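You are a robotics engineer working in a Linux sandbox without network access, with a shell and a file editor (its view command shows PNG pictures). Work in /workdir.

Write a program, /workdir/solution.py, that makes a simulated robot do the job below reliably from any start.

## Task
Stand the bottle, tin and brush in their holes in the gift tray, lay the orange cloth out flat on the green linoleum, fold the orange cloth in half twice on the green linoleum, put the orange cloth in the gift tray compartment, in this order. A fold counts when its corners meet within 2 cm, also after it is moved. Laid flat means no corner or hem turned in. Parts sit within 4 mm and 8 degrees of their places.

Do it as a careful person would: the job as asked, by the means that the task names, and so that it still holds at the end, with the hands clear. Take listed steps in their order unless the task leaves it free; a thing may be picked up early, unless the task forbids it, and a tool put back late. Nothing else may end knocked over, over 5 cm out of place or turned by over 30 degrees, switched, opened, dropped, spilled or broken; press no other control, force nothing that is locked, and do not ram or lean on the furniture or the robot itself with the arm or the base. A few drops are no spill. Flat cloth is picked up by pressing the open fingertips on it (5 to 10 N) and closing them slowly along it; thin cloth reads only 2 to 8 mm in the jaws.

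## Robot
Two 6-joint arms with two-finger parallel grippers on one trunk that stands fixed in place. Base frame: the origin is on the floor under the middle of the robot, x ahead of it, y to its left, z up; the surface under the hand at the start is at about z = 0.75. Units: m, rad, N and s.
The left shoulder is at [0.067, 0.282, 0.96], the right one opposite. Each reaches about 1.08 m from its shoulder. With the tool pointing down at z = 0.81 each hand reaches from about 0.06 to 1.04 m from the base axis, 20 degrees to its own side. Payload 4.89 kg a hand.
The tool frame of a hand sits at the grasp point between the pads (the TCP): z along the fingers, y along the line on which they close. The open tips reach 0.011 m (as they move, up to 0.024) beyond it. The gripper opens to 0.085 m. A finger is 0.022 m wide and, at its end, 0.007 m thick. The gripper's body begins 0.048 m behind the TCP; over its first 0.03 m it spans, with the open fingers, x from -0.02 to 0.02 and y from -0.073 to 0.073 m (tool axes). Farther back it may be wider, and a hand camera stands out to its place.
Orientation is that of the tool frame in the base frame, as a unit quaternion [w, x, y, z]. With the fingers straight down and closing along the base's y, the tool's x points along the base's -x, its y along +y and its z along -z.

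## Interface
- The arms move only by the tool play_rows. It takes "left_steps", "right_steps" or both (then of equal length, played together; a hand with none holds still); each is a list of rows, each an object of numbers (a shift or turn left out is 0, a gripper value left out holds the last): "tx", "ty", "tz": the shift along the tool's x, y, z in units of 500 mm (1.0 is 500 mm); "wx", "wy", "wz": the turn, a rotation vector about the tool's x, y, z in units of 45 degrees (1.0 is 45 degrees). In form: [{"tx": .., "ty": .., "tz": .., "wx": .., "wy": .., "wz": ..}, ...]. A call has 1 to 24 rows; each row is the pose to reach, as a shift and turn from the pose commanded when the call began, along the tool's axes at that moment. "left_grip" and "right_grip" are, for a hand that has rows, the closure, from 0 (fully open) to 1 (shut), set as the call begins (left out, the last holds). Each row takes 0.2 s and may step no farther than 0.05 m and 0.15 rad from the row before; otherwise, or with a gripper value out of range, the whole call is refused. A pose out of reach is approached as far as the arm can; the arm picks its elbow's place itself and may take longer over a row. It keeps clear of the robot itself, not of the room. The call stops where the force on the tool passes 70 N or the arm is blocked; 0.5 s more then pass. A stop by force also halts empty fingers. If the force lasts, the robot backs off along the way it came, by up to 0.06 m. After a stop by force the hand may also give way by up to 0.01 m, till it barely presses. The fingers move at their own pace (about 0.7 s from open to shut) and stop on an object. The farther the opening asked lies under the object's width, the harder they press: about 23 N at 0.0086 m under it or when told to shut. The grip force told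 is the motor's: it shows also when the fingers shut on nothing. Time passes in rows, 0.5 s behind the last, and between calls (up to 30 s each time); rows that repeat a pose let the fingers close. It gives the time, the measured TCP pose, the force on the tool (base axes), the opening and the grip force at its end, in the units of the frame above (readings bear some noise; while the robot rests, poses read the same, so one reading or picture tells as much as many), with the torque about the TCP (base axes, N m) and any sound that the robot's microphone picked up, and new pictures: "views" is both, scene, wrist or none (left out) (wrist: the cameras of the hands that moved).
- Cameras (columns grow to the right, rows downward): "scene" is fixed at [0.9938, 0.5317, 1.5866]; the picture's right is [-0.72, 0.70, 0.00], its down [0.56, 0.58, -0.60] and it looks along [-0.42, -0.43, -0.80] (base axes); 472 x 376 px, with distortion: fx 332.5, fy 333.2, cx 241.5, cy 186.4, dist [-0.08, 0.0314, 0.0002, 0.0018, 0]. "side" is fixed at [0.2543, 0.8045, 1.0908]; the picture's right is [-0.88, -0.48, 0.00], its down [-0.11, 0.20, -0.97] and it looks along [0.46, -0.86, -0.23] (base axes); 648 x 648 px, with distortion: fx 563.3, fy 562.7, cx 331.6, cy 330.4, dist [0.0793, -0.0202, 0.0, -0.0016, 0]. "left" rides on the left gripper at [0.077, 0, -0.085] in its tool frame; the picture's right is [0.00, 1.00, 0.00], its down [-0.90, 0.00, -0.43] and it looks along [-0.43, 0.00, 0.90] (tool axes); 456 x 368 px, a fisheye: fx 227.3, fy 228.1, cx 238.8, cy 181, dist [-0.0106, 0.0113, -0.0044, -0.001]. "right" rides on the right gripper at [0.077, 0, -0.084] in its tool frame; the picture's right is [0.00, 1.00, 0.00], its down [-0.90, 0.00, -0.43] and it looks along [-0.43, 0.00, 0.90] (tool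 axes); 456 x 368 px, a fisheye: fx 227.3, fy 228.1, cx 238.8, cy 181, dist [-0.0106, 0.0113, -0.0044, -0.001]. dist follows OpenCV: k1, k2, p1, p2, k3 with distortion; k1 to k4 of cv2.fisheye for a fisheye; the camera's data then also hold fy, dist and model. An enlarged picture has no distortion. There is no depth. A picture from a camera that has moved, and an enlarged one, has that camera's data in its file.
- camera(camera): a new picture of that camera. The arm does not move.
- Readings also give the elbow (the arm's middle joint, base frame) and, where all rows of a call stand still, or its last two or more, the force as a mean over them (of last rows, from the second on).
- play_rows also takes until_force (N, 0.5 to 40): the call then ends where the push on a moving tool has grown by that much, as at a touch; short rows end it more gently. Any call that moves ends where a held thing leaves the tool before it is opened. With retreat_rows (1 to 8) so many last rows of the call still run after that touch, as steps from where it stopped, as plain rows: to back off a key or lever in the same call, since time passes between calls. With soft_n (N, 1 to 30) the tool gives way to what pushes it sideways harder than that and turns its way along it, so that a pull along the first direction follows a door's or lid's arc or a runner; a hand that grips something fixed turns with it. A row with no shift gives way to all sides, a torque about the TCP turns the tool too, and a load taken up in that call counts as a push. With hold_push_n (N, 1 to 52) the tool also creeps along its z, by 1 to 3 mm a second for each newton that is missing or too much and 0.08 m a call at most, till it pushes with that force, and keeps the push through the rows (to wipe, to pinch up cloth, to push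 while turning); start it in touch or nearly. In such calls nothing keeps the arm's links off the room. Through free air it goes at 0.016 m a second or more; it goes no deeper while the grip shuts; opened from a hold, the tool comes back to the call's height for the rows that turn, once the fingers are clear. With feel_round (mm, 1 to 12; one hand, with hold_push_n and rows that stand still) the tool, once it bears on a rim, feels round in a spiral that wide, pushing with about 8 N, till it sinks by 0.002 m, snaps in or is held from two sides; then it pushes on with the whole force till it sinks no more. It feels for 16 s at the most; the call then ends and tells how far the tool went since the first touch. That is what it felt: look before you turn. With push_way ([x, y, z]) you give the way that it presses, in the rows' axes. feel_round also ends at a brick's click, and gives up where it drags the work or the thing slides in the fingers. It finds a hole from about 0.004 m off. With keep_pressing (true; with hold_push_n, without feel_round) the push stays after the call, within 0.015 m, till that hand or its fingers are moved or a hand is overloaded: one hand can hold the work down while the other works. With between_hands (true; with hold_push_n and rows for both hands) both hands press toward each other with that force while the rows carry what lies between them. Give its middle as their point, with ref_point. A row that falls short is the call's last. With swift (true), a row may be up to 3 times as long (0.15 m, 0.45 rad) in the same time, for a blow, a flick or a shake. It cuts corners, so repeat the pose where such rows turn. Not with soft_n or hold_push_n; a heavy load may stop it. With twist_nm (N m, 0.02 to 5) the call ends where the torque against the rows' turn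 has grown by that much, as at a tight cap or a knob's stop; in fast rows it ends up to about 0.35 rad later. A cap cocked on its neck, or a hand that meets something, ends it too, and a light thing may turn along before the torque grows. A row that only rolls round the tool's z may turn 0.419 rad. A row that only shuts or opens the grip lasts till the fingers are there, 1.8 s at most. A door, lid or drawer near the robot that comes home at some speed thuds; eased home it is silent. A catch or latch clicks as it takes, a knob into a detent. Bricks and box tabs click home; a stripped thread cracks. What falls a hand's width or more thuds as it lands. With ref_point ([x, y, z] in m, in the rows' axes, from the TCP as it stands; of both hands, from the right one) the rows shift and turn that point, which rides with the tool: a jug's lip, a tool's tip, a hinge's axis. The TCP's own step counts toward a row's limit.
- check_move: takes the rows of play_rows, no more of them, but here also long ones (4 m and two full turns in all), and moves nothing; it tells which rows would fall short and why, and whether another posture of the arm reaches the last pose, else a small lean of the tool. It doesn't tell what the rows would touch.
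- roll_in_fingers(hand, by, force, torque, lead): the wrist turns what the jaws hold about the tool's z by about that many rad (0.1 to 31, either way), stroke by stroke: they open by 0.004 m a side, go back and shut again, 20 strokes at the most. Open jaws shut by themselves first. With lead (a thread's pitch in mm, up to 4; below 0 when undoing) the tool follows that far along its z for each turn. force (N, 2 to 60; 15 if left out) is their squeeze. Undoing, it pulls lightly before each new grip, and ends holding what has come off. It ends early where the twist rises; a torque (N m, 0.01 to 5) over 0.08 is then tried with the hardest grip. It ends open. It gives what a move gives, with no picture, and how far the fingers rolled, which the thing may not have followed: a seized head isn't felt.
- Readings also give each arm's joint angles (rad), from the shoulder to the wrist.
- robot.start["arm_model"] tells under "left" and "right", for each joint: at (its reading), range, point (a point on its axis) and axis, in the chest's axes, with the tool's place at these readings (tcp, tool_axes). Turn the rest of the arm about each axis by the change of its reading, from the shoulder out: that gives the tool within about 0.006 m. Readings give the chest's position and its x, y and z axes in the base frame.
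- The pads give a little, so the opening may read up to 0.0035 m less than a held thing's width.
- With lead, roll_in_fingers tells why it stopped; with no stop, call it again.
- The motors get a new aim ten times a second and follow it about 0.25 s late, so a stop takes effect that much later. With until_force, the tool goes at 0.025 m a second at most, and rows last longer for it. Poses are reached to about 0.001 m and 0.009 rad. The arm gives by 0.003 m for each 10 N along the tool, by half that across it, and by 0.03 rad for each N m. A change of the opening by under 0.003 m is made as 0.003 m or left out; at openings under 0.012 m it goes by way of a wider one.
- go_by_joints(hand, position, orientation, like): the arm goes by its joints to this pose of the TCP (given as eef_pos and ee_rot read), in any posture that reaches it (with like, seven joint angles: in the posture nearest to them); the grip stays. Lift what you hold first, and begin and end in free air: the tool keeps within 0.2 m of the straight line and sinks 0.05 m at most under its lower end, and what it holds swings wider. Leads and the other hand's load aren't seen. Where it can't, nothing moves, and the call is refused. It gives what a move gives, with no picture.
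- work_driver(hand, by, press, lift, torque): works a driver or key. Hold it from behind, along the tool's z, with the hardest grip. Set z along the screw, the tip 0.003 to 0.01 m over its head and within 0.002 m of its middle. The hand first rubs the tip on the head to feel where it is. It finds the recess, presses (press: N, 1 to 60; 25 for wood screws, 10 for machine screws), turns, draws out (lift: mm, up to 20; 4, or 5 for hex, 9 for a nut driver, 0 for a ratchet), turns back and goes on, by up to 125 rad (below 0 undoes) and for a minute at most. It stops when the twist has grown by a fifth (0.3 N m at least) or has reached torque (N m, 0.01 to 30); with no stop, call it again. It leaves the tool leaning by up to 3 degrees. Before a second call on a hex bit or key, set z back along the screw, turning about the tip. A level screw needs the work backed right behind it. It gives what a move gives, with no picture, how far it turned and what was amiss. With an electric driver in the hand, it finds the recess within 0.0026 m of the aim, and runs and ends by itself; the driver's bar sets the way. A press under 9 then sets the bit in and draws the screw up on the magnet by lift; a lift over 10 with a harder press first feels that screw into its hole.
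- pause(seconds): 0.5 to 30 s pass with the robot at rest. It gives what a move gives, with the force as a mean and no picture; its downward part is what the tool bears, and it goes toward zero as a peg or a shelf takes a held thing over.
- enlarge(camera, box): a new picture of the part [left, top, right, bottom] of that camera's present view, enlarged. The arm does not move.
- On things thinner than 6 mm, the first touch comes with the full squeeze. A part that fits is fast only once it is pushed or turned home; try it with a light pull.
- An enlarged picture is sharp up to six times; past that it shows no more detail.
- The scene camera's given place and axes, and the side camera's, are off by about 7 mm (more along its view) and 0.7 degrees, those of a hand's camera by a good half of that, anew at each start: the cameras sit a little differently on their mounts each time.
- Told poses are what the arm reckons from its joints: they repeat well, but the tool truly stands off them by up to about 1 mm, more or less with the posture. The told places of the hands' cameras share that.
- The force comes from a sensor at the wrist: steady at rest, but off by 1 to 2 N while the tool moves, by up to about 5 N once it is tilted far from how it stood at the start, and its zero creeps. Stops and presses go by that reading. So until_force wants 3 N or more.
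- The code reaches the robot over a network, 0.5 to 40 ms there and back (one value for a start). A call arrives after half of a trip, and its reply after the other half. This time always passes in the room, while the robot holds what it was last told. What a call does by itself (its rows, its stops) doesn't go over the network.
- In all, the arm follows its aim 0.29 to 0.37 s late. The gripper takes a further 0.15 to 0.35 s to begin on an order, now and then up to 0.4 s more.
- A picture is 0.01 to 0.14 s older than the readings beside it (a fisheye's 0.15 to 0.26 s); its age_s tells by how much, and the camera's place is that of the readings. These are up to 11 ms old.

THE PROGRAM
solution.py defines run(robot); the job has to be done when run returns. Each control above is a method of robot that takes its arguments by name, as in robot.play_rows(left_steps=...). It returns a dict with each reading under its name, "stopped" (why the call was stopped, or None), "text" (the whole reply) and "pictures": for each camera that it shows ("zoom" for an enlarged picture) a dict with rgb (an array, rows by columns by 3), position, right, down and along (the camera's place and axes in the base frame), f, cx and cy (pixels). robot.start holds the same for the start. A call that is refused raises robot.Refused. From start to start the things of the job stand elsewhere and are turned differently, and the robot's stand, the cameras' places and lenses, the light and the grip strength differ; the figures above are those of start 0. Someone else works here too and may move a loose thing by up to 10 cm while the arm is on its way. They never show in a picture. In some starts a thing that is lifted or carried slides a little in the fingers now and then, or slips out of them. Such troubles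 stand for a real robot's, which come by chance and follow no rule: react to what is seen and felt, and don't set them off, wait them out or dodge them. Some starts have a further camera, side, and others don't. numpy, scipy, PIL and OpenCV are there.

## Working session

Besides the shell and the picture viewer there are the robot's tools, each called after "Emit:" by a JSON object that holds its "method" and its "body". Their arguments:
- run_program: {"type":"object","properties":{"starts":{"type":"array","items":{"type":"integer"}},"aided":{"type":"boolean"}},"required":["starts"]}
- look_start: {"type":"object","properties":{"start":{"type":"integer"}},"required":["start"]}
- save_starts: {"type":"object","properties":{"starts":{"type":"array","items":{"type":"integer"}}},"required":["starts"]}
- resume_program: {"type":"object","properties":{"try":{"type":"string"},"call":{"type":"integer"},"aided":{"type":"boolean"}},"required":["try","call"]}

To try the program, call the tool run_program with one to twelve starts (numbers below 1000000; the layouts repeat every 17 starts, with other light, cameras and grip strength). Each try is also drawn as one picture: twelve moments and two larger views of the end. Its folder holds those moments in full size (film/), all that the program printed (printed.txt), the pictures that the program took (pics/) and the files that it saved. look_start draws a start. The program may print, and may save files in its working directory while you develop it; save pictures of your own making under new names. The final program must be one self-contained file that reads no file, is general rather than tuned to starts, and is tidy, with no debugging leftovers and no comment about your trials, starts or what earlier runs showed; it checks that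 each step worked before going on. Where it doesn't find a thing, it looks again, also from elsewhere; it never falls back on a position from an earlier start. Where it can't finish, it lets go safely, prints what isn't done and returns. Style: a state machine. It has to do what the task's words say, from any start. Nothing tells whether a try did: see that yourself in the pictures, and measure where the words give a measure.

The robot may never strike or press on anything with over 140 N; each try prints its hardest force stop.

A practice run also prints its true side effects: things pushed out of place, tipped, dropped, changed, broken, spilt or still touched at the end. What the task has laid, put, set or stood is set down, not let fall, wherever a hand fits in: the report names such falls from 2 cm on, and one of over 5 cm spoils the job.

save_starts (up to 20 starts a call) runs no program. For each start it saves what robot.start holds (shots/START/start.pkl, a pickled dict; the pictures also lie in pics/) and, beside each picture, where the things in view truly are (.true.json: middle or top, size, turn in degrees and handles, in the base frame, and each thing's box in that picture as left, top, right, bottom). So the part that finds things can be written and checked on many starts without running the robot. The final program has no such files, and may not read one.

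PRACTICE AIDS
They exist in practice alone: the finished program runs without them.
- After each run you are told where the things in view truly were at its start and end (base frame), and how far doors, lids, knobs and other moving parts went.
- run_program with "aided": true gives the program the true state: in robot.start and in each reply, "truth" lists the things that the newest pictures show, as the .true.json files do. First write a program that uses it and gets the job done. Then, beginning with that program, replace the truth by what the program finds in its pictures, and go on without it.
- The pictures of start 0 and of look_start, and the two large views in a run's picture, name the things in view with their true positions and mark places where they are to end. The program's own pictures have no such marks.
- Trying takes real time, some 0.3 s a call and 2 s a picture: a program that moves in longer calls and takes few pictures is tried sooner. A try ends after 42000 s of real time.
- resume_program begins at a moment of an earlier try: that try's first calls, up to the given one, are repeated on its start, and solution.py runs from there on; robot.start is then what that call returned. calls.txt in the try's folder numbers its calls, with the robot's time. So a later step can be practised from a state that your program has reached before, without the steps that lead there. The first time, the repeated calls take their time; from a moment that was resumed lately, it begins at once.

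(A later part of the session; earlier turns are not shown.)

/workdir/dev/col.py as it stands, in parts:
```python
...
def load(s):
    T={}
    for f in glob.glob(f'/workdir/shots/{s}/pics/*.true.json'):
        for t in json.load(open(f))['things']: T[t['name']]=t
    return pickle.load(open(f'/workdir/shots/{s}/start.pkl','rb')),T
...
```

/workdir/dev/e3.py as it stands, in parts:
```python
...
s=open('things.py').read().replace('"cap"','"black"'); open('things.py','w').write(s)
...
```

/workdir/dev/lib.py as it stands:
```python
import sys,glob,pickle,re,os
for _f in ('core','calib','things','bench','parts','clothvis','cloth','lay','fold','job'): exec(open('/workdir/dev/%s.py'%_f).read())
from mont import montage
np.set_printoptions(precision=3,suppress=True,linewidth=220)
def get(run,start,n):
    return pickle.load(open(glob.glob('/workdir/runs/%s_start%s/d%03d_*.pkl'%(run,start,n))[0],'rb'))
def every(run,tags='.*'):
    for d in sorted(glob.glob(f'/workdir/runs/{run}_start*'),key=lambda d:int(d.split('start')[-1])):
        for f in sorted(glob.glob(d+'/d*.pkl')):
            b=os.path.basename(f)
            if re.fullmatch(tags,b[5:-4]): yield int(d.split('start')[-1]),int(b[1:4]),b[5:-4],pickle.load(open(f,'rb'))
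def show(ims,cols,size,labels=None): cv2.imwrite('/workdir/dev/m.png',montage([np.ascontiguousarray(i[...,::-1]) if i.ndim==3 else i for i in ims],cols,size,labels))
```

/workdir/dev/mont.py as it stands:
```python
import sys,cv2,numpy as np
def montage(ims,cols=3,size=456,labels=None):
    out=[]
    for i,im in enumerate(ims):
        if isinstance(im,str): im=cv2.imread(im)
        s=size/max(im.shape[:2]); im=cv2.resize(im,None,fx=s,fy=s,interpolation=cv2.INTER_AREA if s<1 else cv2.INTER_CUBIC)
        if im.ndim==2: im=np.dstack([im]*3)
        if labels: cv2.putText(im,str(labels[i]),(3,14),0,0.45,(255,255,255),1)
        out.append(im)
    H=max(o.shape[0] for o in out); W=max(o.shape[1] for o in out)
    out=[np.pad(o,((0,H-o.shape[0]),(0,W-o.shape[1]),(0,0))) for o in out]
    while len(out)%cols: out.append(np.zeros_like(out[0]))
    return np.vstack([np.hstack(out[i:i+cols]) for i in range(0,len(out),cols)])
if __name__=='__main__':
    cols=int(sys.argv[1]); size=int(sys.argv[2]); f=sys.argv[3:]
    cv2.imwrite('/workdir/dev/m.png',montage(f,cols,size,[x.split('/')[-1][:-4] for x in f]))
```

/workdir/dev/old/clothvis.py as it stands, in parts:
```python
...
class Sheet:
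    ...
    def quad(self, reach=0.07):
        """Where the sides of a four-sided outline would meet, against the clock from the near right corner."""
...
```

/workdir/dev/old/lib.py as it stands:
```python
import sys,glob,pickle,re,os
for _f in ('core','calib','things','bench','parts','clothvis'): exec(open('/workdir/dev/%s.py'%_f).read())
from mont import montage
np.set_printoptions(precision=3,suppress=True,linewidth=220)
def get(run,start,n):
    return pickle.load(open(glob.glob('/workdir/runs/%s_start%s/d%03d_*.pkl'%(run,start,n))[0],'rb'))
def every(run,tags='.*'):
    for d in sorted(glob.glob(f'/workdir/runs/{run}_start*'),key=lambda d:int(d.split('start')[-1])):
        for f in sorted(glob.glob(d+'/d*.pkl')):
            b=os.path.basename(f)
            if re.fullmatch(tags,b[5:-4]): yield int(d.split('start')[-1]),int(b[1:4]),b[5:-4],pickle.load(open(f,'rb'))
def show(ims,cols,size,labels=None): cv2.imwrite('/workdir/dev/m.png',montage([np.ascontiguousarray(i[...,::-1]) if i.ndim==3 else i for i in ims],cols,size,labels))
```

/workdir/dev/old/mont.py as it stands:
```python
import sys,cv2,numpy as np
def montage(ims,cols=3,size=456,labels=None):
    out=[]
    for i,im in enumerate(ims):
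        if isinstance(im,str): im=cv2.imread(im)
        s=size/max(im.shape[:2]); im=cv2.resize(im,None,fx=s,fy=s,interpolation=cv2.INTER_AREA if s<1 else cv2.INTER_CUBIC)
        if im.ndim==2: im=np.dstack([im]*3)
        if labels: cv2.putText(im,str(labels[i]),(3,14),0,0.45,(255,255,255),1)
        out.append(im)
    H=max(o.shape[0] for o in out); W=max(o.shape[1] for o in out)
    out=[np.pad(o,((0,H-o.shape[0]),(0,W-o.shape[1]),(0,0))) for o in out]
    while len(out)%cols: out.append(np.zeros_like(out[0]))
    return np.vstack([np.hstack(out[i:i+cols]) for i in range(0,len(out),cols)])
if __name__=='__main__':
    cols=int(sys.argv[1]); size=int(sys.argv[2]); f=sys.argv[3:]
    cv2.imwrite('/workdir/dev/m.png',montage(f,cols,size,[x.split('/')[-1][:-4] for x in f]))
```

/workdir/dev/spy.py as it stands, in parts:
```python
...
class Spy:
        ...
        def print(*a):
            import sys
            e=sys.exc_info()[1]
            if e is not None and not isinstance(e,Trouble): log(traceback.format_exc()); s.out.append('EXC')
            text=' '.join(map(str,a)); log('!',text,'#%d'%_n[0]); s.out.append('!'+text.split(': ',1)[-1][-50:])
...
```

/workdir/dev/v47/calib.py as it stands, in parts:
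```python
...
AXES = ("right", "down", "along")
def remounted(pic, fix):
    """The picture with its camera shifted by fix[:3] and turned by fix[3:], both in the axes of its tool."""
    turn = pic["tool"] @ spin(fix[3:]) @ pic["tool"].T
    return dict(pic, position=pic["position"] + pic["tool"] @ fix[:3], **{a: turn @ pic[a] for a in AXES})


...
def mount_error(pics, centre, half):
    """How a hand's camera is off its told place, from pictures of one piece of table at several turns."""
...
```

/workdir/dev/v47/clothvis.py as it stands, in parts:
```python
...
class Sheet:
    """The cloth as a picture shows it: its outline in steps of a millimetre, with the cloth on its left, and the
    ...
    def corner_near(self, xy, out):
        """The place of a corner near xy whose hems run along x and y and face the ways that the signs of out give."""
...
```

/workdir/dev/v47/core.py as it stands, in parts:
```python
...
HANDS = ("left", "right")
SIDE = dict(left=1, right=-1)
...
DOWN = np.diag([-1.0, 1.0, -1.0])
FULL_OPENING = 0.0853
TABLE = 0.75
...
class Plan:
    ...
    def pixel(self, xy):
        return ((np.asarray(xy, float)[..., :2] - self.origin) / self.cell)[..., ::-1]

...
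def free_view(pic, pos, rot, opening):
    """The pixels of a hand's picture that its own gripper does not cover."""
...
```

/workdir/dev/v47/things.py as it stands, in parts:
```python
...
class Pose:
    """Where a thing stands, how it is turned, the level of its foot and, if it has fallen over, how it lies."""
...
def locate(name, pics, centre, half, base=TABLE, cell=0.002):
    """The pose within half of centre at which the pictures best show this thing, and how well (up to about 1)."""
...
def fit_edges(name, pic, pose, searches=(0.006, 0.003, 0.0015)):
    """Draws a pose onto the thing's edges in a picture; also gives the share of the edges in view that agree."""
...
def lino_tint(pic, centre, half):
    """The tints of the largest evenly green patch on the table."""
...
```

```bash
cd /workdir/dev; cat clothvis.py; cat cloth.py
```

```text
# ---------------------------------------------------------------- seeing the cloth

DIAGONAL = CLOTH * np.sqrt(2)

Hold = namedtuple("Hold", "xy inward flaw")


def fit_line(points):
    middle = points.mean(0)
    direction = np.linalg.svd(points - middle, full_matrices=False)[2][0]
    return middle, direction * np.sign(direction @ (points[-1] - points[0]))


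def cloth_mask(plan, pic, lino, tray):
    """The largest orange patch of a plan; on the linoleum a paler tint will do than over the wooden tray."""
    red, yellow, bright = np.moveaxis(plan.redraw(tints(pic["rgb"])) - pic["lino"], -1, 0)
    on_lino = outside(plan.xy, (LINO, LINO), lino) < -0.004
    oak = np.minimum(*(outside(tray.local(plan.crossings(z)), TRAY_HALF) for z in (TABLE, TRAY_TOP))) < 0.008
    least = np.where(oak, np.where(bright > -0.05, 0.88, 1.25), np.where(on_lino, 0.62, 0.88))
    warm = (red + yellow > least) & (yellow > 0.15) & plan.seen
    labels, count = ndimage.label(ndimage.binary_opening(warm))
    orange = ndimage.sum((red > 0.62) & (yellow > 0.45) & (bright > -0.35), labels, np.arange(count + 1))
    orange[0] = 0
    disc = cv2.getStructuringElement(cv2.MORPH_ELLIPSE, (2 * int(0.006 / plan.cell) + 1,) * 2)
    mask = cv2.morphologyEx((labels == np.argmax(orange)).astype(np.uint8), cv2.MORPH_CLOSE, disc)
    return ndimage.binary_fill_holes(mask) & (orange.max() * plan.cell ** 2 > 0.002)


class Corner:
    """A place where the cloth's outline turns sharply; its hems are the two ways along the outline."""

    def __init__(self, sheet, index):
        self.index, runs = index, [sheet.straight_run(index, sense) for sense in (1, -1)]
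        (a, u), (b, v) = [fit_line(sheet.stretch(index, sense * 3, sense * min(run, 34)))
                          for sense, run in zip((1, -1), runs)]
        tip = a + u * np.linalg.lstsq(np.c_[u, -v], b - a, rcond=None)[0][0]
        self.blunt = float(np.linalg.norm(sheet.line - tip, axis=1).min())
        self.xy = tip if self.blunt < 0.004 else sheet.line[index]
        self.hems, self.inward, self.run = (u, v), unit(u + v), min(runs) / 1000
        self.angle = float(np.arccos(np.clip(u @ v, -1, 1)))
        patch = self.xy + lattice([(0.003, 0.03)] * 2, 0.002) @ np.array([u, v])
        self.shading = float(np.std(sheet.plan.sample(sheet.bright, patch)))
        self.flaw = (abs(self.angle - np.pi / 2) / 0.25 + max(0, self.blunt - 0.002) / 0.0015
                     + self.shading / 0.08 + max(0, 0.05 - self.run) / 0.02)


class Sheet:
    """The cloth as a picture shows it: its outline in steps of a millimetre, with the cloth on its left, and the
    quadrangle nearest to that, with its sides, what is cut off its corners and how far the outline bulges from it."""

    def __init__(self, pic, centre, half, z, lino, tray):
        self.plan = plan = Plan(pic, centre, half, z)
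        self.mask = cloth_mask(plan, pic, lino, tray)
        self.area = float(self.mask.sum()) * plan.cell ** 2
        if not self.area:
            raise NotSeen("the cloth is not in the picture")
        self.bright = plan.redraw(tints(pic["rgb"], 1.5)[..., 2])
        border = max(cv2.findContours(self.mask.astype(np.uint8), cv2.RETR_EXTERNAL, cv2.CHAIN_APPROX_NONE)[0], key=len)
        line = ndimage.gaussian_filter1d(plan.place(border[:, 0]), 1.0, axis=0, mode="wrap")
        if np.sum(line[:, 0] * np.roll(line[:, 1], -1) - line[:, 1] * np.roll(line[:, 0], -1)) < 0:
            line = line[::-1]
        line = np.vstack([line, line[:1]])
        run = np.r_[0, np.cumsum(np.linalg.norm(np.diff(line, axis=0), axis=1))]
        self.line = np.stack([np.interp(np.arange(0, run[-1], 0.001), run, line[:, k]) for k in (0, 1)], -1)
        self.middle = plan.xy[self.mask].mean(0)
        self.hidden = plan.sample(ndimage.minimum_filter(plan.seen, 9, mode="constant"), self.line) < 0.5
        ahead, behind = np.roll(self.line, -12, 0) - self.line, self.line - np.roll(self.line, 12, 0)
        turn = np.arctan2(behind[:, 0] * ahead[:, 1] - behind[:, 1] * ahead[:, 0], np.sum(ahead * behind, 1))
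        sharp = (turn > 0.6) & (turn == ndimage.maximum_filter1d(turn, 21, mode="wrap")) & ~self.hidden
        self.corners = [Corner(self, int(i)) for i in np.flatnonzero(sharp)]
        self.quad = self._quad()
        sides = np.roll(self.quad, -1, 0) - self.quad
        self.sides = np.linalg.norm(sides, axis=1)
        self.skew = wrap(heading(sides[0] - sides[2] - across(sides[1] - sides[3])), np.pi / 2)
        self.cuts = np.array([np.linalg.norm(self.line - xy, axis=1).min() for xy in self.quad])
        depths = [(self.line - xy) @ across(unit(side)) for xy, side in zip(self.quad, sides)]
        self.bulge = np.abs(np.min(depths, 0)).max()

    def stretch(self, index, first, last):
        """A piece of the outline, counted from index."""
        return self.line[(index + np.arange(first, last, np.sign(last - first))) % len(self.line)]

    def straight_run(self, index, sense):
        """For how many millimetres from index on the outline stays near a straight chord."""
        best = 8
        for count in range(12, min(300, len(self.line) // 2), 4):
            part = self.stretch(index, 3 * sense, count * sense)
            if np.abs((part - part[0]) @ across(unit(part[-1] - part[0]))).max() > 0.002 + count * 2.7e-5:
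                break
            best = count
        return best

    def _quad(self):
        """Where the sides of a four-sided outline would meet, against the clock from the near right corner."""
        box = cv2.boxPoints(cv2.minAreaRect(self.line.astype(np.float32) * 1000)) / 1000
        box = box[np.argsort([heading(p - box.mean(0)) for p in box])]
        corners = []
        for k, point in enumerate(box):
            ways, offsets = [unit(box[(k + sense) % 4] - point) for sense in (1, -1)], []
            for u, v in (ways, ways[::-1]):
                along, deep = (self.line - point) @ u, (self.line - point) @ v
                near = deep[(0.018 < along) & (along < 0.07) & (deep < 0.04)]
                offsets.append(v * (np.median(near) if len(near) else 0.04))
            corners.append(point + sum(offsets))
        return np.array(corners)

    def is_spread(self):
        """Whether the cloth lies mostly open, in four sides."""
        return self.area > 0.6 * CLOTH ** 2 and self.sides.min() > 0.6 * CLOTH and self.sides.max() < CLOTH + 0.02

    def is_open(self):
        """Whether the cloth lies as a square, though a corner or hem may be turned in."""
        return self.area > 0.84 * CLOTH ** 2 and self.sides.min() > CLOTH - 0.04 and self.sides.max() < CLOTH + 0.012

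    def is_flat(self, play):
        """Whether no corner or hem is turned in; the play allows for creases, which shorten the cloth a little."""
        whole = self.area > (0.945 - 4 * play) * CLOTH ** 2 and self.sides.min() > CLOTH - 0.011 - play
        straight = max(self.cuts.max(), self.bulge) < 0.0065 + play / 2
        return self.is_open() and whole and straight and not self.hidden.any()

    def is_folded(self, length, width, play=0.0):
        """Whether the outline is that of a rectangle whose layers cover one another."""
        sides = np.sort(self.sides)
        fits = lambda two, size: size - 0.018 - play < two[0] and two[1] < size + 0.009 + play
        whole = self.area > 0.86 * (length - play) * (width - play)
        return whole and fits(sides[:2], width) and fits(sides[2:], length)

    def corner_near(self, xy, out):
        """The place of a corner near xy whose hems run along x and y and face the ways that the signs of out give."""
        along = np.roll(self.line, -4, 0) - np.roll(self.line, 4, 0)
        outward, corner = -across(along.T).T / 0.008 * out, np.array(xy)
        for reach in (0.08, 0.045):
            near = ~self.hidden & (np.linalg.norm(self.line - corner, axis=1) < reach)
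            for axis in (0, 1):
                hem = self.line[near & (outward[:, axis] > 0.88), axis]
                if len(hem) > 12:
                    corner[axis] = np.median(hem)
        return corner

    def holds(self):
        """Places at which to take hold: the corners and, as a last choice, other outermost points of the outline."""
        holds = [Hold(c.xy, c.inward, min(c.flaw, 5)) for c in self.corners]
        hull = cv2.convexHull(self.line.astype(np.float32) * 1000)
        for index in range(0, len(self.line), 25):
            xy, along = fit_line(self.stretch(index, -14, 15))
            outermost = cv2.pointPolygonTest(hull, tuple(xy * 1000), True) < 6
            if outermost and not self.hidden[index] and all(norm(xy - hold.xy) > 0.02 for hold in holds):
                holds.append(Hold(self.line[index], across(along), 7))
        return holds

    def hems(self):
        """Hems that lie out between two clean corners, the best first; of each the corner to the left comes first."""
        hems = []
        for left in self.corners:
            for right in self.corners:
                span = left.xy - right.xy
                in_line = min(max(u @ unit(span) for u in right.hems), max(-u @ unit(span) for u in left.hems))
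                doubt = max(left.flaw, right.flaw) + (CLOTH - norm(span)) / 0.02
                abreast = CLOTH - 0.05 < norm(span) < CLOTH + 0.015 and span[1] > 0.6 * norm(span)
                if abreast and in_line > 0.9 and doubt < 4:
                    hems.append((doubt - 5 * (left.xy + right.xy)[0], len(hems), left, right))
        return [hem[2:] for hem in sorted(hems)]


# ---------------------------------------------------------------- handling the cloth

CLOTH_PLACE = (-0.033, 0.038)


class NoRoom(Trouble):
    def __init__(self, xy):
        super().__init__("there is no room to pinch the cloth")
        self.xy = xy


class Cloth:
    """Finds the cloth, slides it, takes hold of it and lets it go."""

    def __init__(self, bench):
        self.bench, self.arms, self.eyes = bench, bench.arms, bench.eyes
        self.seen_at = None
        self.holding = []

    @property
    def place(self):
        return self.bench.on_lino(*CLOTH_PLACE)

    def idle(self, *busy):
        return {h: self.bench.parked(h) for h in HANDS if h not in busy and h not in self.holding}

    def read(self, pic, xy, half, z=TABLE + 0.002):
        return Sheet(pic, xy, half, z, self.bench.lino, self.bench.things["tray"])

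    def view(self, hand, xy, half, z=TABLE + 0.002):
        """Looks down on a patch with one hand, with the other out of the way."""
        pos, home = at(xy, TABLE + 1.55 * half), self.arms.homeward(hand, xy)
        while self.arms.spare_reach(hand, pos, tool()) < 0.012:
            pos[:2] += 0.01 * home
        while self.bench.room(hand, pos, tool(), FULL_OPENING, self.bench.things) < 0.015 and pos[2] < 1.15:
            pos[2] += 0.02
        self.bench.travel(FULL_OPENING, **{hand: (pos, tool())}, **self.idle(hand))
        sheet = self.read(self.eyes.close(hand, xy, half, z), xy, half, z)
        self.seen_at = sheet.middle
        return sheet

    def look(self):
        """Finds the cloth, wherever it lies, and gives a view of the whole of it."""
        places = [self.bench.on_lino(x, y) for x, y in ((0, 0.28), (0, 0), (0.05, -0.25), (0.15, 0.2))]
        for xy in [self.seen_at] * (self.seen_at is not None) + places:
            for half in (0.19, 0.19, 0.24):
                try:
                    sheet = self.view("left" if xy[1] > self.bench.lino[1] - 0.12 else "right", xy, half)
                except NotSeen:
                    break
                if not sheet.hidden.any() or half > 0.2:
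                    return sheet
                xy = sheet.middle
        raise Trouble("the cloth is not to be seen")

    def press(self, hands, force):
        """Lets hands that hover just over the cloth sink until they bear on it."""
        free = {h: self.arms.force(h)[2] for h in hands}
        for _ in range(4):
            self.arms.grip(hands, None, 3, hold_push_n=force)
            if all(self.arms.force(h)[2] - free[h] > 0.55 * force for h in hands):
                break

    def glide(self, start, end, turn=0.0, opening=0.06, level=TABLE, via=None):
        """Presses on the cloth at start and slides it as a whole, turning it; a wide turn is made at the end."""
        arms, z = self.arms, level + tip_reach(opening)
        hand = max(HANDS, key=lambda h: min(arms.spare_reach(h, at(xy, z + 0.05), tool()) for xy in (start, end)))
        self.bench.travel(opening, **{hand: (at(start, z + 0.075), tool(-turn / 2))}, **self.idle(hand))
        self.bench.move({hand: (at(start, z + 0.025), None)}, {hand: (at(start, z + 0.007), None), "step": 0.009})
        self.press([hand], 6)
        legs = [(end, -turn / 2)] * bool(abs(turn) > 2) + [(via, turn / 2)] * (via is not None) + [(end, turn / 2)]
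        stops = [{hand: (at(xy, arms.pos(hand)[2]), tool(yaw))} for xy, yaw in legs]
        arms.go(*stops, step=0.014, rest=1, hold_push_n=6)
        self.seen_at = self.seen_at + arms.pos(hand)[:2] - start
        self.bench.lift_off([hand], 0.07)

    def haul(self, start, end, turn):
        """Slides and turns the open cloth with both hands near the hem that leads; pushed by one, it would buckle."""
        def stop(middle, z, yaw, lead, **step):
            spots = {h: middle + lead * way(yaw) + SIDE[h] * 0.1 * across(way(yaw)) for h in HANDS}
            return dict({h: by_tips(at(xy, z), tool(yaw)) for h, xy in spots.items()}, **step)

        def spare(first, lead):
            legs = ((start, first), (via, first), (end, first + turn))
            return min(0.02, *(self.arms.spare_reach(h, *pose) for xy, yaw in legs
                               for h, pose in stop(xy, TABLE + 0.07, yaw, lead).items()))

        if abs(turn) > 0.8:
            via, choices = end, [(-turn / 2 - bias, 0) for bias in (0, 0.2, 0.4, 0.6)]
        else:
            via, choices = start, [(-turn, np.clip(20 * (end - start)[0], -0.078, most)) for most in (0.078, 0.04, 0)]
        first, lead = max(choices, key=lambda choice: spare(*choice))
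        if spare(first, lead) < 0.002:
            return self.glide(start, end, turn)
        self.bench.travel(0.025, **stop(start, TABLE + 0.07, first, lead))
        self.bench.move(stop(start, TABLE + 0.025, first, lead), stop(start, TABLE + 0.006, first, lead, step=0.009))
        self.press(HANDS, 5)
        z, shares = np.mean([self.arms.tips(h)[2] for h in HANDS]), np.linspace(0, 1, int(abs(turn) / 0.12) + 2)
        stops = [stop(via + (end - via) * t, z, first + turn * t, lead) for t in shares]
        self.arms.go(*stops, step=0.014, rest=1, hold_push_n=5)
        self.seen_at = end
        self.bench.lift_off(HANDS, 0.06)

    def shove(self, sheet, shift):
        """Slides the cloth by this much, pressing as near to its middle as there is room; off the tray it is lifted."""
        depth = ndimage.distance_transform_edt(sheet.mask)[::10, ::10]

        def room(xy):
            balls = placed(gripper_balls(0.03), *by_tips(at(xy, TABLE), tool()))
            return min(clearance(balls, self.bench.things), xy[0] - self.bench.edge - 0.02, 0.01)

        inner = sheet.plan.xy[::10, ::10][depth > min(15, 0.7 * depth.max())]
        start = max(inner, key=lambda xy: room(xy) - 0.03 * norm(xy - sheet.middle))
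        if room(start) < 0 and self.on_tray(sheet):
            return self._fetch(sheet.middle)
        self.glide(start, start + shift, opening=0.03)

    def on_tray(self, sheet):
        return outside(self.bench.things["tray"].local(sheet.middle), TRAY_HALF) < 0

    def _fetch(self, near):
        """Pinches the cloth up out of the compartment, well away from its walls, and lays it on the linoleum."""
        arms, tray = self.arms, self.bench.things["tray"]
        xy = tray.world(COMPARTMENT[0] + np.clip(tray.local(near) - COMPARTMENT[0], -0.04, 0.04))
        self.bench.travel(0.07, right=(at(xy, TRAY_TOP + 0.07), tool()), **self.idle("right"))
        arms.go(dict(right=(at(xy, TRAY_FLOOR + 0.02), None)), step=0.01, until_force=6)
        for opening in (0.07, 0.05, 0.035, 0.02, 0):
            arms.grip(["right"], opening, 2, hold_push_n=7)
        self.holding = ["right"]
        self.bench.lift_off(["right"], 0.27)
        self.check_hold()
        self.let_go()

    def _stance(self, hand, xy, inward, opening, liked):
        """The pose with both finger tips on the table round xy, closing along inward."""
        options = []
        for yaw in wrap(heading(inward) + np.array([-0.5, 0.5]) * np.pi):
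            for pitch in (0, 0.1, -0.1, 0.2, -0.2, 0.35, -0.35):
                rot = tool(yaw, pitch)
                pos = at(xy, TABLE + 0.001 + 0.011 * abs(pitch)) - rot[:, 2] * tip_reach(opening)
                room = min(self.bench.room(hand, pos, rot, opening, self.bench.things),
                           2 * self.arms.spare_reach(hand, pos + UP * 0.04, rot), 0.008)
                worth = room - 0.01 * abs(pitch) - 0.0002 * abs(yaw - liked) - (abs(yaw) > 2.3)
                options.append((worth, len(options), pos, rot))
        if max(options)[0] < -0.002:
            raise NoRoom(xy)
        return max(options)[2:]

    def nip(self, holds, depth, margin, liked=0.0):
        """At each hand's hold one finger presses the cloth down at this depth, while the other, from a margin
        outside, sweeps the edge up against it."""
        arms, hands, opening = self.arms, list(holds), depth + margin
        poses = {h: self._stance(h, hold.xy + hold.inward * (depth - opening / 2), hold.inward, opening, liked)
                 for h, hold in holds.items()}
        raised = lambda by, **step: dict({h: (pos + UP * by, rot) for h, (pos, rot) in poses.items()}, **step)
        self.bench.travel(opening, **raised(0.07), **self.idle(*hands))
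        self.bench.move(raised(0.02), raised(0.004, step=0.008))
        arms.grip(hands, None, 2, hold_push_n=7)
        for rest in np.linspace(opening, 0, int(opening / 0.02) + 2)[1:]:
            stop = {h: (arms.pos(h) + at(holds[h].inward, 0) * (opening - rest) / 2, None) for h in hands}
            arms.go(stop, rest=1, opening=rest, hold_push_n=7)
            opening = rest
        self.holding = self.holding + hands
        self.bench.lift_off(hands, 0.008)

    def empty_hands(self):
        return [h for h in self.holding if self.arms.opening(h) < 0.0006]

    def check_hold(self):
        if self.empty_hands():
            raise Trouble("the cloth is not in the fingers")

    def carry(self, *stops, step=0.035, **options):
        """Takes the finger tips through the stops."""
        self.bench.move(*[{h: by_tips(*leg) for h, leg in stop.items()} for stop in stops], step=step, **options)
        self.check_hold()

    def release(self, ways_out, rise=0.004):
        """Opens the fingers a little and draws them out sideways, so that what they held falls that way."""
        hands = list(ways_out)
        self.arms.grip(hands, 0.015)
        self.holding = []
        self.arms.go({h: (self.arms.pos(h) + at(out, rise), None) for h, out in ways_out.items()}, step=0.013)
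        self.bench.lift_off(hands, 0.08)

    def let_go(self):
        """Lays down on the linoleum whatever of the cloth a hand still holds."""
        arms, held = self.arms, [h for h in self.holding if h not in self.empty_hands()]
        for hand in self.empty_hands():
            arms.go({hand: (at(arms.pos(hand), max(arms.pos(hand)[2], TABLE + 0.14)), None)}, opening=0.03)
        self.holding = held
        if not held:
            return
        tips = np.mean([arms.tips(h) for h in held], 0)
        if tips[2] > TABLE + 0.04 or tips[0] < self.bench.lino[0] - LINO:
            self.bench.travel(**self.idle())
            trail = -AHEAD if len(held) > 1 else unit((-0.3, SIDE[held[0]]))
            length = min(tips[2] - TABLE, 0.3)
            path = [at(self.place - trail * 0.2 * length, max(tips[2], TABLE + 0.07)),
                    at(self.place + trail * 0.45 * length, TABLE + 0.025)]
            rots = {h: leaned(tool(np.clip(yaw_of(arms.rot(h)), -1.5, 1.5)), (0, -SIDE[h]), 0.4) for h in held}
            spots = {h: at(arms.tips(h) - tips, 0) for h in held}
            arms.go({h: (arms.pos(h) + UP * (path[0][2] - tips[2]), None) for h in held},
                    *[{h: by_tips(point + spots[h], rots[h]) for h in held} for point in path], step=0.035)
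            self.seen_at = self.place
        self.holding = []
        arms.grip(held, 0.04)
        self.bench.lift_off(held, 0.1)
```

```bash
cd /workdir/dev; cat ../runs/047_start138/pics/444_zoom.json; echo; cat ../runs/047_start138/pics/451_left.json; echo; cat core.py | sed -n 1,400p
```

```text
{"position": [0.6195, 0.1074, 1.113], "right": [-0.0036, 1.0, -0.0016], "down": [0.8995, 0.004, 0.437], "along": [0.437, 0.0001, -0.8995], "f": 340.2, "cx": 226.0, "cy": 367.4, "age_s": 0.24}
{"position": [0.8294, 0.1978, 0.958], "right": [-0.7733, -0.301, 0.558], "down": [-0.516, 0.8103, -0.278], "along": [-0.3685, -0.5029, -0.7819], "f": 227.3, "cx": 238.8, "cy": 181.0, "fy": 228.1, "dist": [-0.0106, 0.0113, -0.0044, -0.001], "model": "fisheye", "age_s": 0.227}
import time
from collections import Counter, namedtuple
from enum import Enum
from functools import lru_cache

import cv2
import numpy as np
from scipy import ndimage
from scipy.optimize import least_squares
from scipy.spatial.transform import Rotation, Slerp

HANDS = ("left", "right")
SIDE = dict(left=1, right=-1)
UP = np.array([0.0, 0.0, 1.0])
AHEAD = np.array([1.0, 0.0])
DOWN = np.diag([-1.0, 1.0, -1.0])
FULL_OPENING = 0.0853
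TABLE = 0.75


# ---------------------------------------------------------------- geometry

def unit(v):
    v = np.asarray(v, float)
    return v / (np.linalg.norm(v) + 1e-12)


def norm(v):
    return float(np.linalg.norm(v))


def heading(v):
    return float(np.arctan2(v[1], v[0]))


def way(angle):
    return np.array([np.cos(angle), np.sin(angle)])


def across(v):
    """The vector turned a quarter turn to the left."""
    return np.array([-v[1], v[0]])


def wrap(angle, period=2 * np.pi):
    return (angle + period / 2) % period - period / 2


def at(xy, z):
    return np.array([xy[0], xy[1], z], float)


def spin(rotvec):
    return Rotation.from_rotvec(rotvec).as_matrix()


def tool(yaw=0.0, pitch=0.0):
    """Fingers down, turned by yaw and swung forward by pitch about the line on which they close."""
    return spin(UP * yaw) @ spin([0, -pitch, 0]) @ DOWN


def leaned(rot, toward, angle):
    """The orientation with the fingers swung by angle toward a level direction."""
    return spin(-angle * at(across(unit(toward)), 0)) @ rot


def facing(toward, dip, camera):
    """Fingers one over the other, pointing along a level way and dipped; the camera to the left (1) or right (-1)."""
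    return leaned(tool(heading(toward) - camera * np.pi / 2), toward, np.pi / 2 - dip)


def yaw_of(rot):
    return wrap(heading(rot[:, 1]) - np.pi / 2)


def turn_between(start, end):
    """The turn from one orientation to another in tool axes, the way round that the wrist can go."""
    turn = Rotation.from_matrix(start.T @ end).as_rotvec()
    swing = yaw_of(end) - yaw_of(start)
    if abs(swing) > 2 and (start @ turn)[2] * swing < 0:
        turn = turn * (1 - 2 * np.pi / norm(turn))
    return turn


def between(one, other):
    """Poses all along the straight way from one to another."""
    shift, turn = other[0] - one[0], turn_between(one[1], other[1])
    count = int(max(norm(shift) / 0.025, norm(turn) / 0.25)) + 2
    return [(one[0] + shift * t, one[1] @ spin(turn * t)) for t in np.linspace(0, 1, count)]


def tip_reach(opening):
    """How far the finger tips stand out beyond the TCP at this opening."""
    return float(np.interp(opening, [0, 0.02, 0.038, 0.06, 0.08, 0.0853],
                           [0.0245, 0.0245, 0.023, 0.0193, 0.013, 0.011]))


def by_tips(tips, rot):
    """The tool's pose with its shut finger tips at this point."""
    return tips - rot[:, 2] * tip_reach(0), rot


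def gripper_boxes(opening):
    """One half of the gripper as boxes: spans along the tool's x, y and z."""
    w, tip = opening / 2, tip_reach(opening)
    return [((-0.011, 0.011), (w, w + 0.007), (tip - 0.04, tip)),
            ((-0.011, 0.011), (w, w + 0.015), (tip - 0.04, tip - 0.018)),
            ((-0.018, 0.018), (w, w + 0.030), (tip - 0.06, tip - 0.040)),
            ((-0.02, 0.02), (0, max(0.062, w + 0.031)), (-0.078, -0.048))]


def lattice(spans, spacing=0.01):
    axes = [np.linspace(low, high, int((high - low) / spacing) + 2) for low, high in spans]
    return np.stack(np.meshgrid(*axes), -1).reshape(-1, len(spans))


@lru_cache(maxsize=None)
def gripper_balls(opening):
    """The gripper and its camera as balls in the tool's axes: rows of x, y, z and radius."""
    half = np.vstack([lattice(box) for box in gripper_boxes(opening)])
    skin = np.c_[np.vstack([half, half * [1, -1, 1]]), np.zeros(2 * len(half))]
    shaft = [(0, 0, -z, 0.045) for z in np.arange(0.1, 0.26, 0.03)]
    return np.vstack([skin, (0.077, 0, -0.095, 0.028), (0.045, 0, -0.1, 0.025), shaft])


def placed(balls, pos, rot):
    return np.c_[pos + balls[:, :3] @ rot.T, balls[:, 3]]


# ---------------------------------------------------------------- arms

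class Arms:
    """Moves both arms in base coordinates and keeps the newest readings."""

    def __init__(self, robot):
        self.robot = robot
        self.last = robot.start
        self.moved = False
        self.links = {h: self._links(h) for h in HANDS}

    def _links(self, hand):
        model = self.robot.start["arm_model"][hand]
        point = np.array(model["point"]) + self.robot.start["chest position"]
        side = unit(model["axis"][1])
        flat = lambda v: norm(v - side * (v @ side))
        return dict(base=point[0], offset=float((point[6] - point[0]) @ side), roll=model["range"][6][1] - 0.02,
                    upper=flat(point[3] - point[0]), fore=flat(point[4] - point[3]),
                    wrist=flat(point[6] - point[4] - UP * (point[6][2] - point[4][2])),
                    hand=float(point[4][2] - model["tcp"][2] - self.robot.start["chest position"][2]))

    def _wrist(self, hand, pos, rot):
        """Where the forearm ends, the way from there to the wrist, and the way from the wrist to the tool's axis."""
        link = self.links[hand]
        wrist = np.asarray(pos) - link["hand"] * rot[:, 2]
        out = (wrist - link["base"])[:2]
        side = at(across(way(heading(out) - np.arcsin(np.clip(link["offset"] / norm(out), -1, 1)))), 0)
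        ahead = unit(np.cross(rot[:, 2], side)) * link["wrist"]
        return wrist - link["offset"] * side - ahead, link["offset"] * side, ahead

    def spare_reach(self, hand, pos, rot):
        """How much farther the arm could stretch at this pose, or its wrist roll (a radian counts as 0.1 m);
        below 0 the pose is out of reach."""
        link, (end, _, ahead) = self.links[hand], self._wrist(hand, pos, rot)
        rough = heading(end - link["base"]) - yaw_of(rot)
        roll = rough + wrap(heading((-ahead @ rot[:, 0], ahead @ rot[:, 1])) - rough)
        return min(link["upper"] + link["fore"] - norm(end - link["base"]), 0.1 * (link["roll"] - abs(roll)))

    def homeward(self, hand, xy):
        return unit(self.links[hand]["base"][:2] - xy[:2])

    def body(self, hand, pos, rot, opening):
        """The gripper, its camera, the wrist and the forearm at a pose as balls: rows of x, y, z and radius."""
        link, (end, side, ahead) = self.links[hand], self._wrist(hand, pos, rot)
        span = link["base"] - end
        upper, fore = link["upper"], link["fore"]
        bend = np.arccos(min(1, (fore ** 2 + span @ span - upper ** 2) / (2 * fore * norm(span))))
        back = spin(unit(np.cross(span, UP)) * bend) @ unit(span)
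        wrist = [end + side * t for t in np.arange(-0.2, 1.2, 0.15)] + [end + side + ahead / 2]
        wrist += [end + back * t for t in np.arange(0.04, 0.3, 0.04)]
        return np.vstack([placed(gripper_balls(round(opening, 3)), pos, rot), np.c_[wrist, np.full(len(wrist), 0.045)]])

    def pos(self, hand):
        return np.array(self.last[hand + "_eef_pos"], float)

    def rot(self, hand):
        w, x, y, z = self.last[hand + "_ee_rot"]
        return Rotation.from_quat([x, y, z, w]).as_matrix()

    def opening(self, hand):
        return float(self.last[hand + "_width"])

    def force(self, hand):
        return np.array(self.last[hand + "_force"], float)

    def tips(self, hand):
        return self.pos(hand) + self.rot(hand)[:, 2] * tip_reach(self.opening(hand))

    def call(self, name, **args):
        reply = getattr(self.robot, name)(**args)
        if "left_eef_pos" in reply:
            self.last = reply
        self.moved = name == "play_rows"
        return reply

    def _rows(self, hand, poses):
        pos, rot = self.pos(hand), self.rot(hand)
        rows = []
        for p, r in poses:
            shift = rot.T @ (p - pos) / 0.5
            turn = Rotation.from_matrix(rot.T @ r).as_rotvec() / (np.pi / 4)
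            rows.append(dict(zip(("tx", "ty", "tz", "wx", "wy", "wz"), map(float, np.r_[shift, turn]))))
        return rows

    @staticmethod
    def _grips(hands, opening):
        if opening is None:
            return {}
        if not isinstance(opening, dict):
            opening = dict.fromkeys(hands, opening)
        return {h + "_grip": float(np.clip(1 - w / FULL_OPENING, 0, 1)) for h, w in opening.items()}

    def go(self, *stops, step=0.047, rest=0, opening=None, **options):
        """Goes through the stops: dicts of hand -> (position, orientation or None), perhaps with their own step."""
        hands = [h for h in HANDS if any(h in stop for stop in stops)]
        now = {h: (self.pos(h), self.rot(h)) for h in hands}
        path, swing = {h: [] for h in hands}, 0.3 if options.get("swift") else 0.14
        for stop in stops:
            legs, count = {}, 0
            for h in hands:
                p, r = stop.get(h, now[h])
                p, r = np.asarray(p, float), now[h][1] if r is None else r
                turn = turn_between(now[h][1], r)
                legs[h] = (now[h], p - now[h][0], turn)
                rows = max(norm(p - now[h][0]) / stop.get("step", step), norm(turn) / swing)
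                count = max(count, int(np.ceil(rows - 0.01)))
                now[h] = (p, r)
            for h, ((p, r), shift, turn) in legs.items():
                path[h] += [(p + shift * k / count, r @ spin(turn * k / count)) for k in range(1, count + 1)]
        for h in hands:
            path[h] += [now[h]] * max(rest, not path[h])
        for first in range(0, len(path[hands[0]]), 24):
            rows = {h + "_steps": self._rows(h, path[h][first:first + 24]) for h in hands}
            reply = self.call("play_rows", **rows, **self._grips(hands, opening), **options)
            if reply.get("stopped"):
                break
            opening = None
        return reply

    def grip(self, hands, opening, rows=1, **options):
        steps = {h + "_steps": [{}] * rows for h in hands}
        return self.call("play_rows", **steps, **self._grips(hands, opening), **options)


# ---------------------------------------------------------------- pictures

def project(pic, points):
    """The pixels at which points of the base frame appear in a picture."""
    d = np.asarray(points, float) - pic["position"]
    x, y, z = d @ pic["right"], d @ pic["down"], d @ pic["along"]
    k = pic.get("dist")
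    if pic.get("model") == "fisheye":
        r = np.hypot(x, y) + 1e-12
        t = np.arctan2(r, z)
        t = t * np.polyval([k[3], k[2], k[1], k[0], 1], t * t)
        u, v = x / r * t, y / r * t
    else:
        z = np.maximum(z, 1e-3)
        u, v = x / z, y / z
        if k is not None:
            r2 = np.minimum(u * u + v * v, 4)
            gain = np.polyval([k[4], k[1], k[0], 1], r2)
            u, v = (u * gain + 2 * k[2] * u * v + k[3] * (r2 + 2 * u * u),
                    v * gain + k[2] * (r2 + 2 * v * v) + 2 * k[3] * u * v)
    return np.stack([pic["cx"] + pic["f"] * u, pic["cy"] + pic.get("fy", pic["f"]) * v], -1)


class Plan:
    """A picture redrawn as seen from straight above on one level: rows follow x, columns y."""

    def __init__(self, pic, centre, half, z, cell=0.001):
        half = np.broadcast_to(half, 2)
        self.origin, self.cell, self.z = np.asarray(centre[:2], float) - half, cell, z
        self.eye = np.asarray(pic["position"])
        rows, cols = np.mgrid[:int(2 * half[0] / cell) + 1, :int(2 * half[1] / cell) + 1]
        self.xy = self.place(np.stack([cols, rows], -1))
        self.uv = project(pic, np.dstack([self.xy, np.full(rows.shape, z)])).astype(np.float32)
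        self.rgb = self.redraw(pic["rgb"])
        self.seen = self.redraw(pic.get("free", np.ones(pic["rgb"].shape[:2])).astype(np.float32)) > 0.99

    def redraw(self, image):
        return cv2.remap(np.ascontiguousarray(image), self.uv[..., 0], self.uv[..., 1], cv2.INTER_LINEAR)

    def place(self, pixels):
        return self.origin + np.asarray(pixels, float)[..., ::-1] * self.cell

    def crossings(self, z):
        """Where the lines of sight to its places cross another level."""
        return self.eye[:2] + (self.xy - self.eye[:2]) * (self.eye[2] - z) / (self.eye[2] - self.z)

    def pixel(self, xy):
        return ((np.asarray(xy, float)[..., :2] - self.origin) / self.cell)[..., ::-1]

    def sample(self, image, xy):
        pixels = self.pixel(xy)
        return ndimage.map_coordinates(image.astype(np.float32), [pixels[..., 1].ravel(), pixels[..., 0].ravel()],
                                       order=1).reshape(pixels.shape[:-1])


def tints(rgb, blur=0.8):
    """Redness, yellowness and brightness of each pixel."""
    smooth = cv2.GaussianBlur(rgb.astype(np.float32), (0, 0), blur) + 2
    r, g, b = np.moveaxis(np.log(smooth), -1, 0)
    return np.dstack([r - g, g - b, np.log(smooth.max(-1))])


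def free_view(pic, pos, rot, opening):
    """The pixels of a hand's picture that its own gripper does not cover."""
    free = np.ones(pic["rgb"].shape[:2], np.uint8)
    for box in gripper_boxes(opening):
        grid = lattice(np.array(box) + [-0.002, 0.002])
        for side in (1, -1):
            pixels = np.clip(project(pic, pos + (grid * [1, side, 1]) @ rot.T), -2e4, 2e4)
            cv2.fillConvexPoly(free, cv2.convexHull(pixels.astype(np.int32)), 0)
    return (free > 0) & (cv2.blur(pic["rgb"].max(-1), (3, 3)) > 6)
```

```bash
cd /workdir/dev; cat calib.py | sed -n 1,200p; grep -n "class Eyes" -A60 things.py core.py | head -100
```

```text
# ---------------------------------------------------------------- hand cameras

AXES = ("right", "down", "along")


def remounted(pic, fix):
    """The picture with its camera shifted by fix[:3] and turned by fix[3:], both in the axes of its tool."""
    turn = pic["tool"] @ spin(fix[3:]) @ pic["tool"].T
    return dict(pic, position=pic["position"] + pic["tool"] @ fix[:3], **{a: turn @ pic[a] for a in AXES})


def crest(before, top, after):
    """Where a parabola through three values has its top, counted from the middle one."""
    return 0.5 * (before - after) / (before - 2 * top + after - 1e-9)


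def table_matches(one, other, centre, half):
    """Pairs of places at which two pictures show the same mark on the table."""
    plans = [Plan(pic, centre, half, TABLE) for pic in (one, other)]
    greys = [cv2.cvtColor(plan.rgb, cv2.COLOR_RGB2GRAY).astype(np.float32) for plan in plans]
    greys = [cv2.GaussianBlur(g, (0, 0), 0.8) - cv2.GaussianBlur(g, (0, 0), 5) for g in greys]
    size, roam = 12, 20
    usable = (tints(plans[0].rgb)[..., 0] < 0.4) & (plans[0].rgb.max(-1) > 60) & plans[0].seen & plans[1].seen
    usable = ndimage.minimum_filter(usable, 2 * size + 5)
    usable[:size + roam] = usable[-size - roam:] = usable[:, :size + roam] = usable[:, -size - roam:] = False
    marks = cv2.goodFeaturesToTrack(greys[0], 150, 0.005, 10, mask=usable.astype(np.uint8), blockSize=15)
    pairs = []
    for col, row in ([] if marks is None else marks[:, 0].astype(int)):
        patch, field = [g[row - r:row + r + 1, col - r:col + r + 1] for g, r in zip(greys, (size, size + roam))]
        score = cv2.matchTemplate(field, patch, cv2.TM_CCOEFF_NORMED)
        i, j = np.unravel_index(np.argmax(score), score.shape)
        if score[i, j] > 0.8 and 0 < min(i, j) and max(i, j) < 2 * roam:
            shift = np.array([j + crest(*score[i, j - 1:j + 2]), i + crest(*score[i - 1:i + 2, j])]) - roam
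            pairs.append([at(plans[0].place(np.array([col, row]) + d), TABLE) for d in (0, shift)])
    return np.array(pairs).reshape(-1, 2, 3)


def mount_error(pics, centre, half):
    """How a hand's camera is off its told place, from pictures of one piece of table at several turns."""
    links = [(a, b, table_matches(a, b, centre, half)) for i, a in enumerate(pics) for b in pics[:i]]
    spread = np.array([0.003] * 3 + [0.006] * 3)

    def landed(pic, points, fix):
        eye = pic["position"] + pic["tool"] @ fix[:3]
        rays = (points - pic["position"]) @ pic["tool"] @ spin(fix[3:]).T @ pic["tool"].T
        return (eye + rays * (TABLE - eye[2]) / rays[:, 2:])[:, :2]

    def gaps(fix):
        return np.vstack([landed(a, pairs[:, 0], fix) - landed(b, pairs[:, 1], fix) for a, b, pairs in links])

    best = np.zeros(6)
    if len(gaps(best)) < 30:
        return best, 0
    for scale in np.repeat([0.01, 0.004, 0.002, 0.001], 4):
        weight = 1 / (1 + np.sum(gaps(best) ** 2, 1, keepdims=True) / scale ** 2)
        best = least_squares(lambda fix: np.r_[(gaps(fix) * weight).ravel() / 0.001, fix / spread],
                             best, x_scale=spread, max_nfev=3).x
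    return best, int(np.sum(np.linalg.norm(gaps(best), axis=1) < 0.001))
things.py:249:class Eyes:
things.py-250-    """Takes pictures, with the hands' cameras put right and the colours measured against the linoleum."""
things.py-251-
things.py-252-    def __init__(self, arms):
things.py-253-        self.arms, self.tint = arms, {}
things.py-254-        self.fix = {h: np.zeros(6) for h in HANDS}
things.py-255-        self.mount = {}
things.py-256-        for hand in HANDS:
things.py-257-            pic, rot = arms.robot.start["pictures"][hand], arms.rot(hand)
things.py-258-            self.mount[hand] = dict(pic, position=rot.T @ (pic["position"] - arms.pos(hand)),
things.py-259-                                    **{a: rot.T @ pic[a] for a in AXES})
things.py-260-
things.py-261-    def dressed(self, pic, camera):
things.py-262-        pic = dict(pic, lino=self.tint.get(camera), free=np.ones(pic["rgb"].shape[:2], bool))
things.py-263-        if camera in HANDS:
things.py-264-            pic = remounted(dict(pic, tool=self.arms.rot(camera)), self.fix[camera])
things.py-265-            pic["free"] = free_view(pic, self.arms.pos(camera), pic["tool"], self.arms.opening(camera))
things.py-266-        return pic
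things.py-267-
things.py-268-    def _take(self, name, **args):
things.py-269-        if self.arms.moved:
things.py-270-            time.sleep(0.3)
things.py-271-        return self.arms.call(name, **args)["pictures"]
things.py-272-
things.py-273-    def wide(self, camera):
things.py-274-        return self.dressed(self._take("camera", camera=camera)[camera], camera)
things.py-275-
things.py-276-    def close(self, hand, centre, half, z=TABLE):
things.py-277-        """An enlarged picture of a level patch."""
things.py-278-        half = np.broadcast_to(half, 2)
things.py-279-        patch = np.array([at(centre[:2] + half * (i, j), z) for i in (-1, 0, 1) for j in (-1, 0, 1)])
things.py-280-        pixels = project(self.mount[hand], (patch - self.arms.pos(hand)) @ self.arms.rot(hand))
things.py-281-        height, width = self.mount[hand]["rgb"].shape[:2]
things.py-282-        low = np.clip(pixels.min(0), (0.08 * width, 0), (0.7 * width, 0.6 * height))
things.py-283-        high = np.clip(pixels.max(0), low + 60, (0.94 * width, 0.82 * height))
things.py-284-        return self.dressed(self._take("enlarge", camera=hand, box=[int(v) for v in (*low, *high)])["zoom"], hand)
```

```bash
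cd /workdir/dev; export PYTHONPATH=$PYTHONPATH:/workdir/dev:/workdir; cat > rp.py <<'EOF'
from lib import *
import json
class Try:
    """the pictures of a clean try, with the cameras put right again"""
    def __init__(s,run,start):
        s.dir=f'/workdir/runs/{run}_start{start}/pics/'; s.files=[os.path.basename(f)[:-4] for f in sorted(glob.glob(s.dir+'*.png'))]
        s.mount={}; s.fix={h:np.zeros(6) for h in HANDS}; s.tint={}
        for h in HANDS:
            p=s.raw('000_'+h); s.mount[h]=DOWN.T@np.array([p[a] for a in AXES]).T
        sc=s.raw('000_scene'); sc['lino']=lino_tint(dict(sc,free=np.ones(sc['rgb'].shape[:2],bool)),(0.75,0),(0.25,0.45)); sc['free']=np.ones(sc['rgb'].shape[:2],bool)
        s.lino=locate('lino',[sc],(0.75,0.0),(0.25,0.4),cell=0.005)[0].xy
        rest=[f for f in s.files if int(f[:3])>3][:12]
        for k,h in enumerate(HANDS):
            c=s.lino+((-0.02,0.24) if h=='left' else (-0.04,-0.34))
            s.fix[h],n=mount_error([s.pic(rest[4*i+2*k+1],h) for i in range(3)],c,0.2)
            wide=[s.pic(rest[4*i+2*k],h) for i in range(3)]
            s.tint[h]=np.median([lino_tint(p,s.lino,0.17) for p in wide],0)
            if h=='left': s.lino=np.median([fit_edges('lino',dict(p,lino=s.tint[h]),Pose(s.lino),(0.04,0.015,0.004))[0].xy for p in wide],0)
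    def raw(s,name):
        p={k:(np.array(v) if isinstance(v,list) else v) for k,v in json.load(open(s.dir+name+'.json')).items()}
        p['rgb']=np.ascontiguousarray(cv2.imread(s.dir+name+'.png')[...,::-1]); return p
    def pic(s,name,h=None,opening=FULL_OPENING):
        h=h or name.split('_')[1]; p=s.raw(name); R=np.array([p[a] for a in AXES]).T@np.linalg.inv(s.mount[h]); R=Rotation.from_matrix(R).as_matrix()
        pos=p['position']-R@np.array([0.077,0,-0.085]); p=remounted(dict(p,tool=R,lino=s.tint.get(h)),s.fix[h]); p['free']=free_view(p,pos,R,opening); p['tcp']=pos; return p
    def sheet(s,name,xy,half,h='left',opening=FULL_OPENING,z=TABLE+.002):
        return Sheet(s.pic(name,h,opening),xy,half,z,s.lino,Pose((0.8,-0.6),0))
EOF
cat > t60.py <<'EOF'
from rp import *
T=Try('047',138); print(T.lino,T.fix)
c=T.lino+(-0.08,0.038)
for n in ('429_zoom','437_zoom','444_zoom','458_zoom'):
    sh=T.sheet(n,c,0.19); print(n,sh.quad.round(4).tolist(),sh.sides)
    if n=='444_zoom':
        S=sh; edge=T.lino[0]-.209
        brink=sh.line[np.abs(sh.line[:,0]-edge-0.014)<0.008,1]; print('brink',np.median(brink[brink>c[1]]),np.median(brink[brink<c[1]]))
far=dict(left=S.quad[2],right=S.quad[1]); ims=[]
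for h,n in (('left','451_left'),('right','452_right')):
    out=np.array([1,SIDE[h]]); sh=T.sheet(n,far[h]-0.02*out,0.06,h,0.003); p=T.pic(n,h,0.003)
    print(h,'drift',sh.corner_near(far[h],out)-far[h],'tips',p['tcp']+p['tool'][:,2]*.0245)
    im=sh.plan.rgb.copy()
    for q,hid in zip(sh.line,sh.hidden): im[tuple(np.clip(sh.plan.pixel(q)[::-1].round().astype(int),0,120))]=(255,0,0) if hid else (0,0,255)
    ims.append(im)
show(ims,2,480)
EOF
python3 t60.py
```

```text
[0.79 0.07] {'left': array([ 0.   ,  0.003, -0.002,  0.004,  0.009,  0.006]), 'right': array([-0.004,  0.002, -0.002, -0.003, -0.001, -0.002])}
429_zoom [[0.7001, -0.0294], [0.838, -0.0272], [0.8336, 0.2491], [0.6967, 0.2459]] [0.138 0.276 0.137 0.275]
437_zoom [[0.6024, 0.0475], [0.879, 0.0308], [0.8844, 0.1691], [0.6094, 0.1838]] [0.277 0.138 0.275 0.136]
444_zoom [[0.5636, 0.0413], [0.8405, 0.0351], [0.8417, 0.1732], [0.5654, 0.1779]] [0.277 0.138 0.276 0.137]
brink 0.17719747842731268 0.04219601176544516
458_zoom [[0.7062, 0.032], [0.8422, 0.037], [0.8418, 0.1752], [0.7018, 0.1703]] [0.136 0.138 0.14  0.138]
left drift [-0.005 -0.005] tips [0.769 0.149 0.849]
right drift [-0.003  0.   ] tips [0.768 0.061 0.853]
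```

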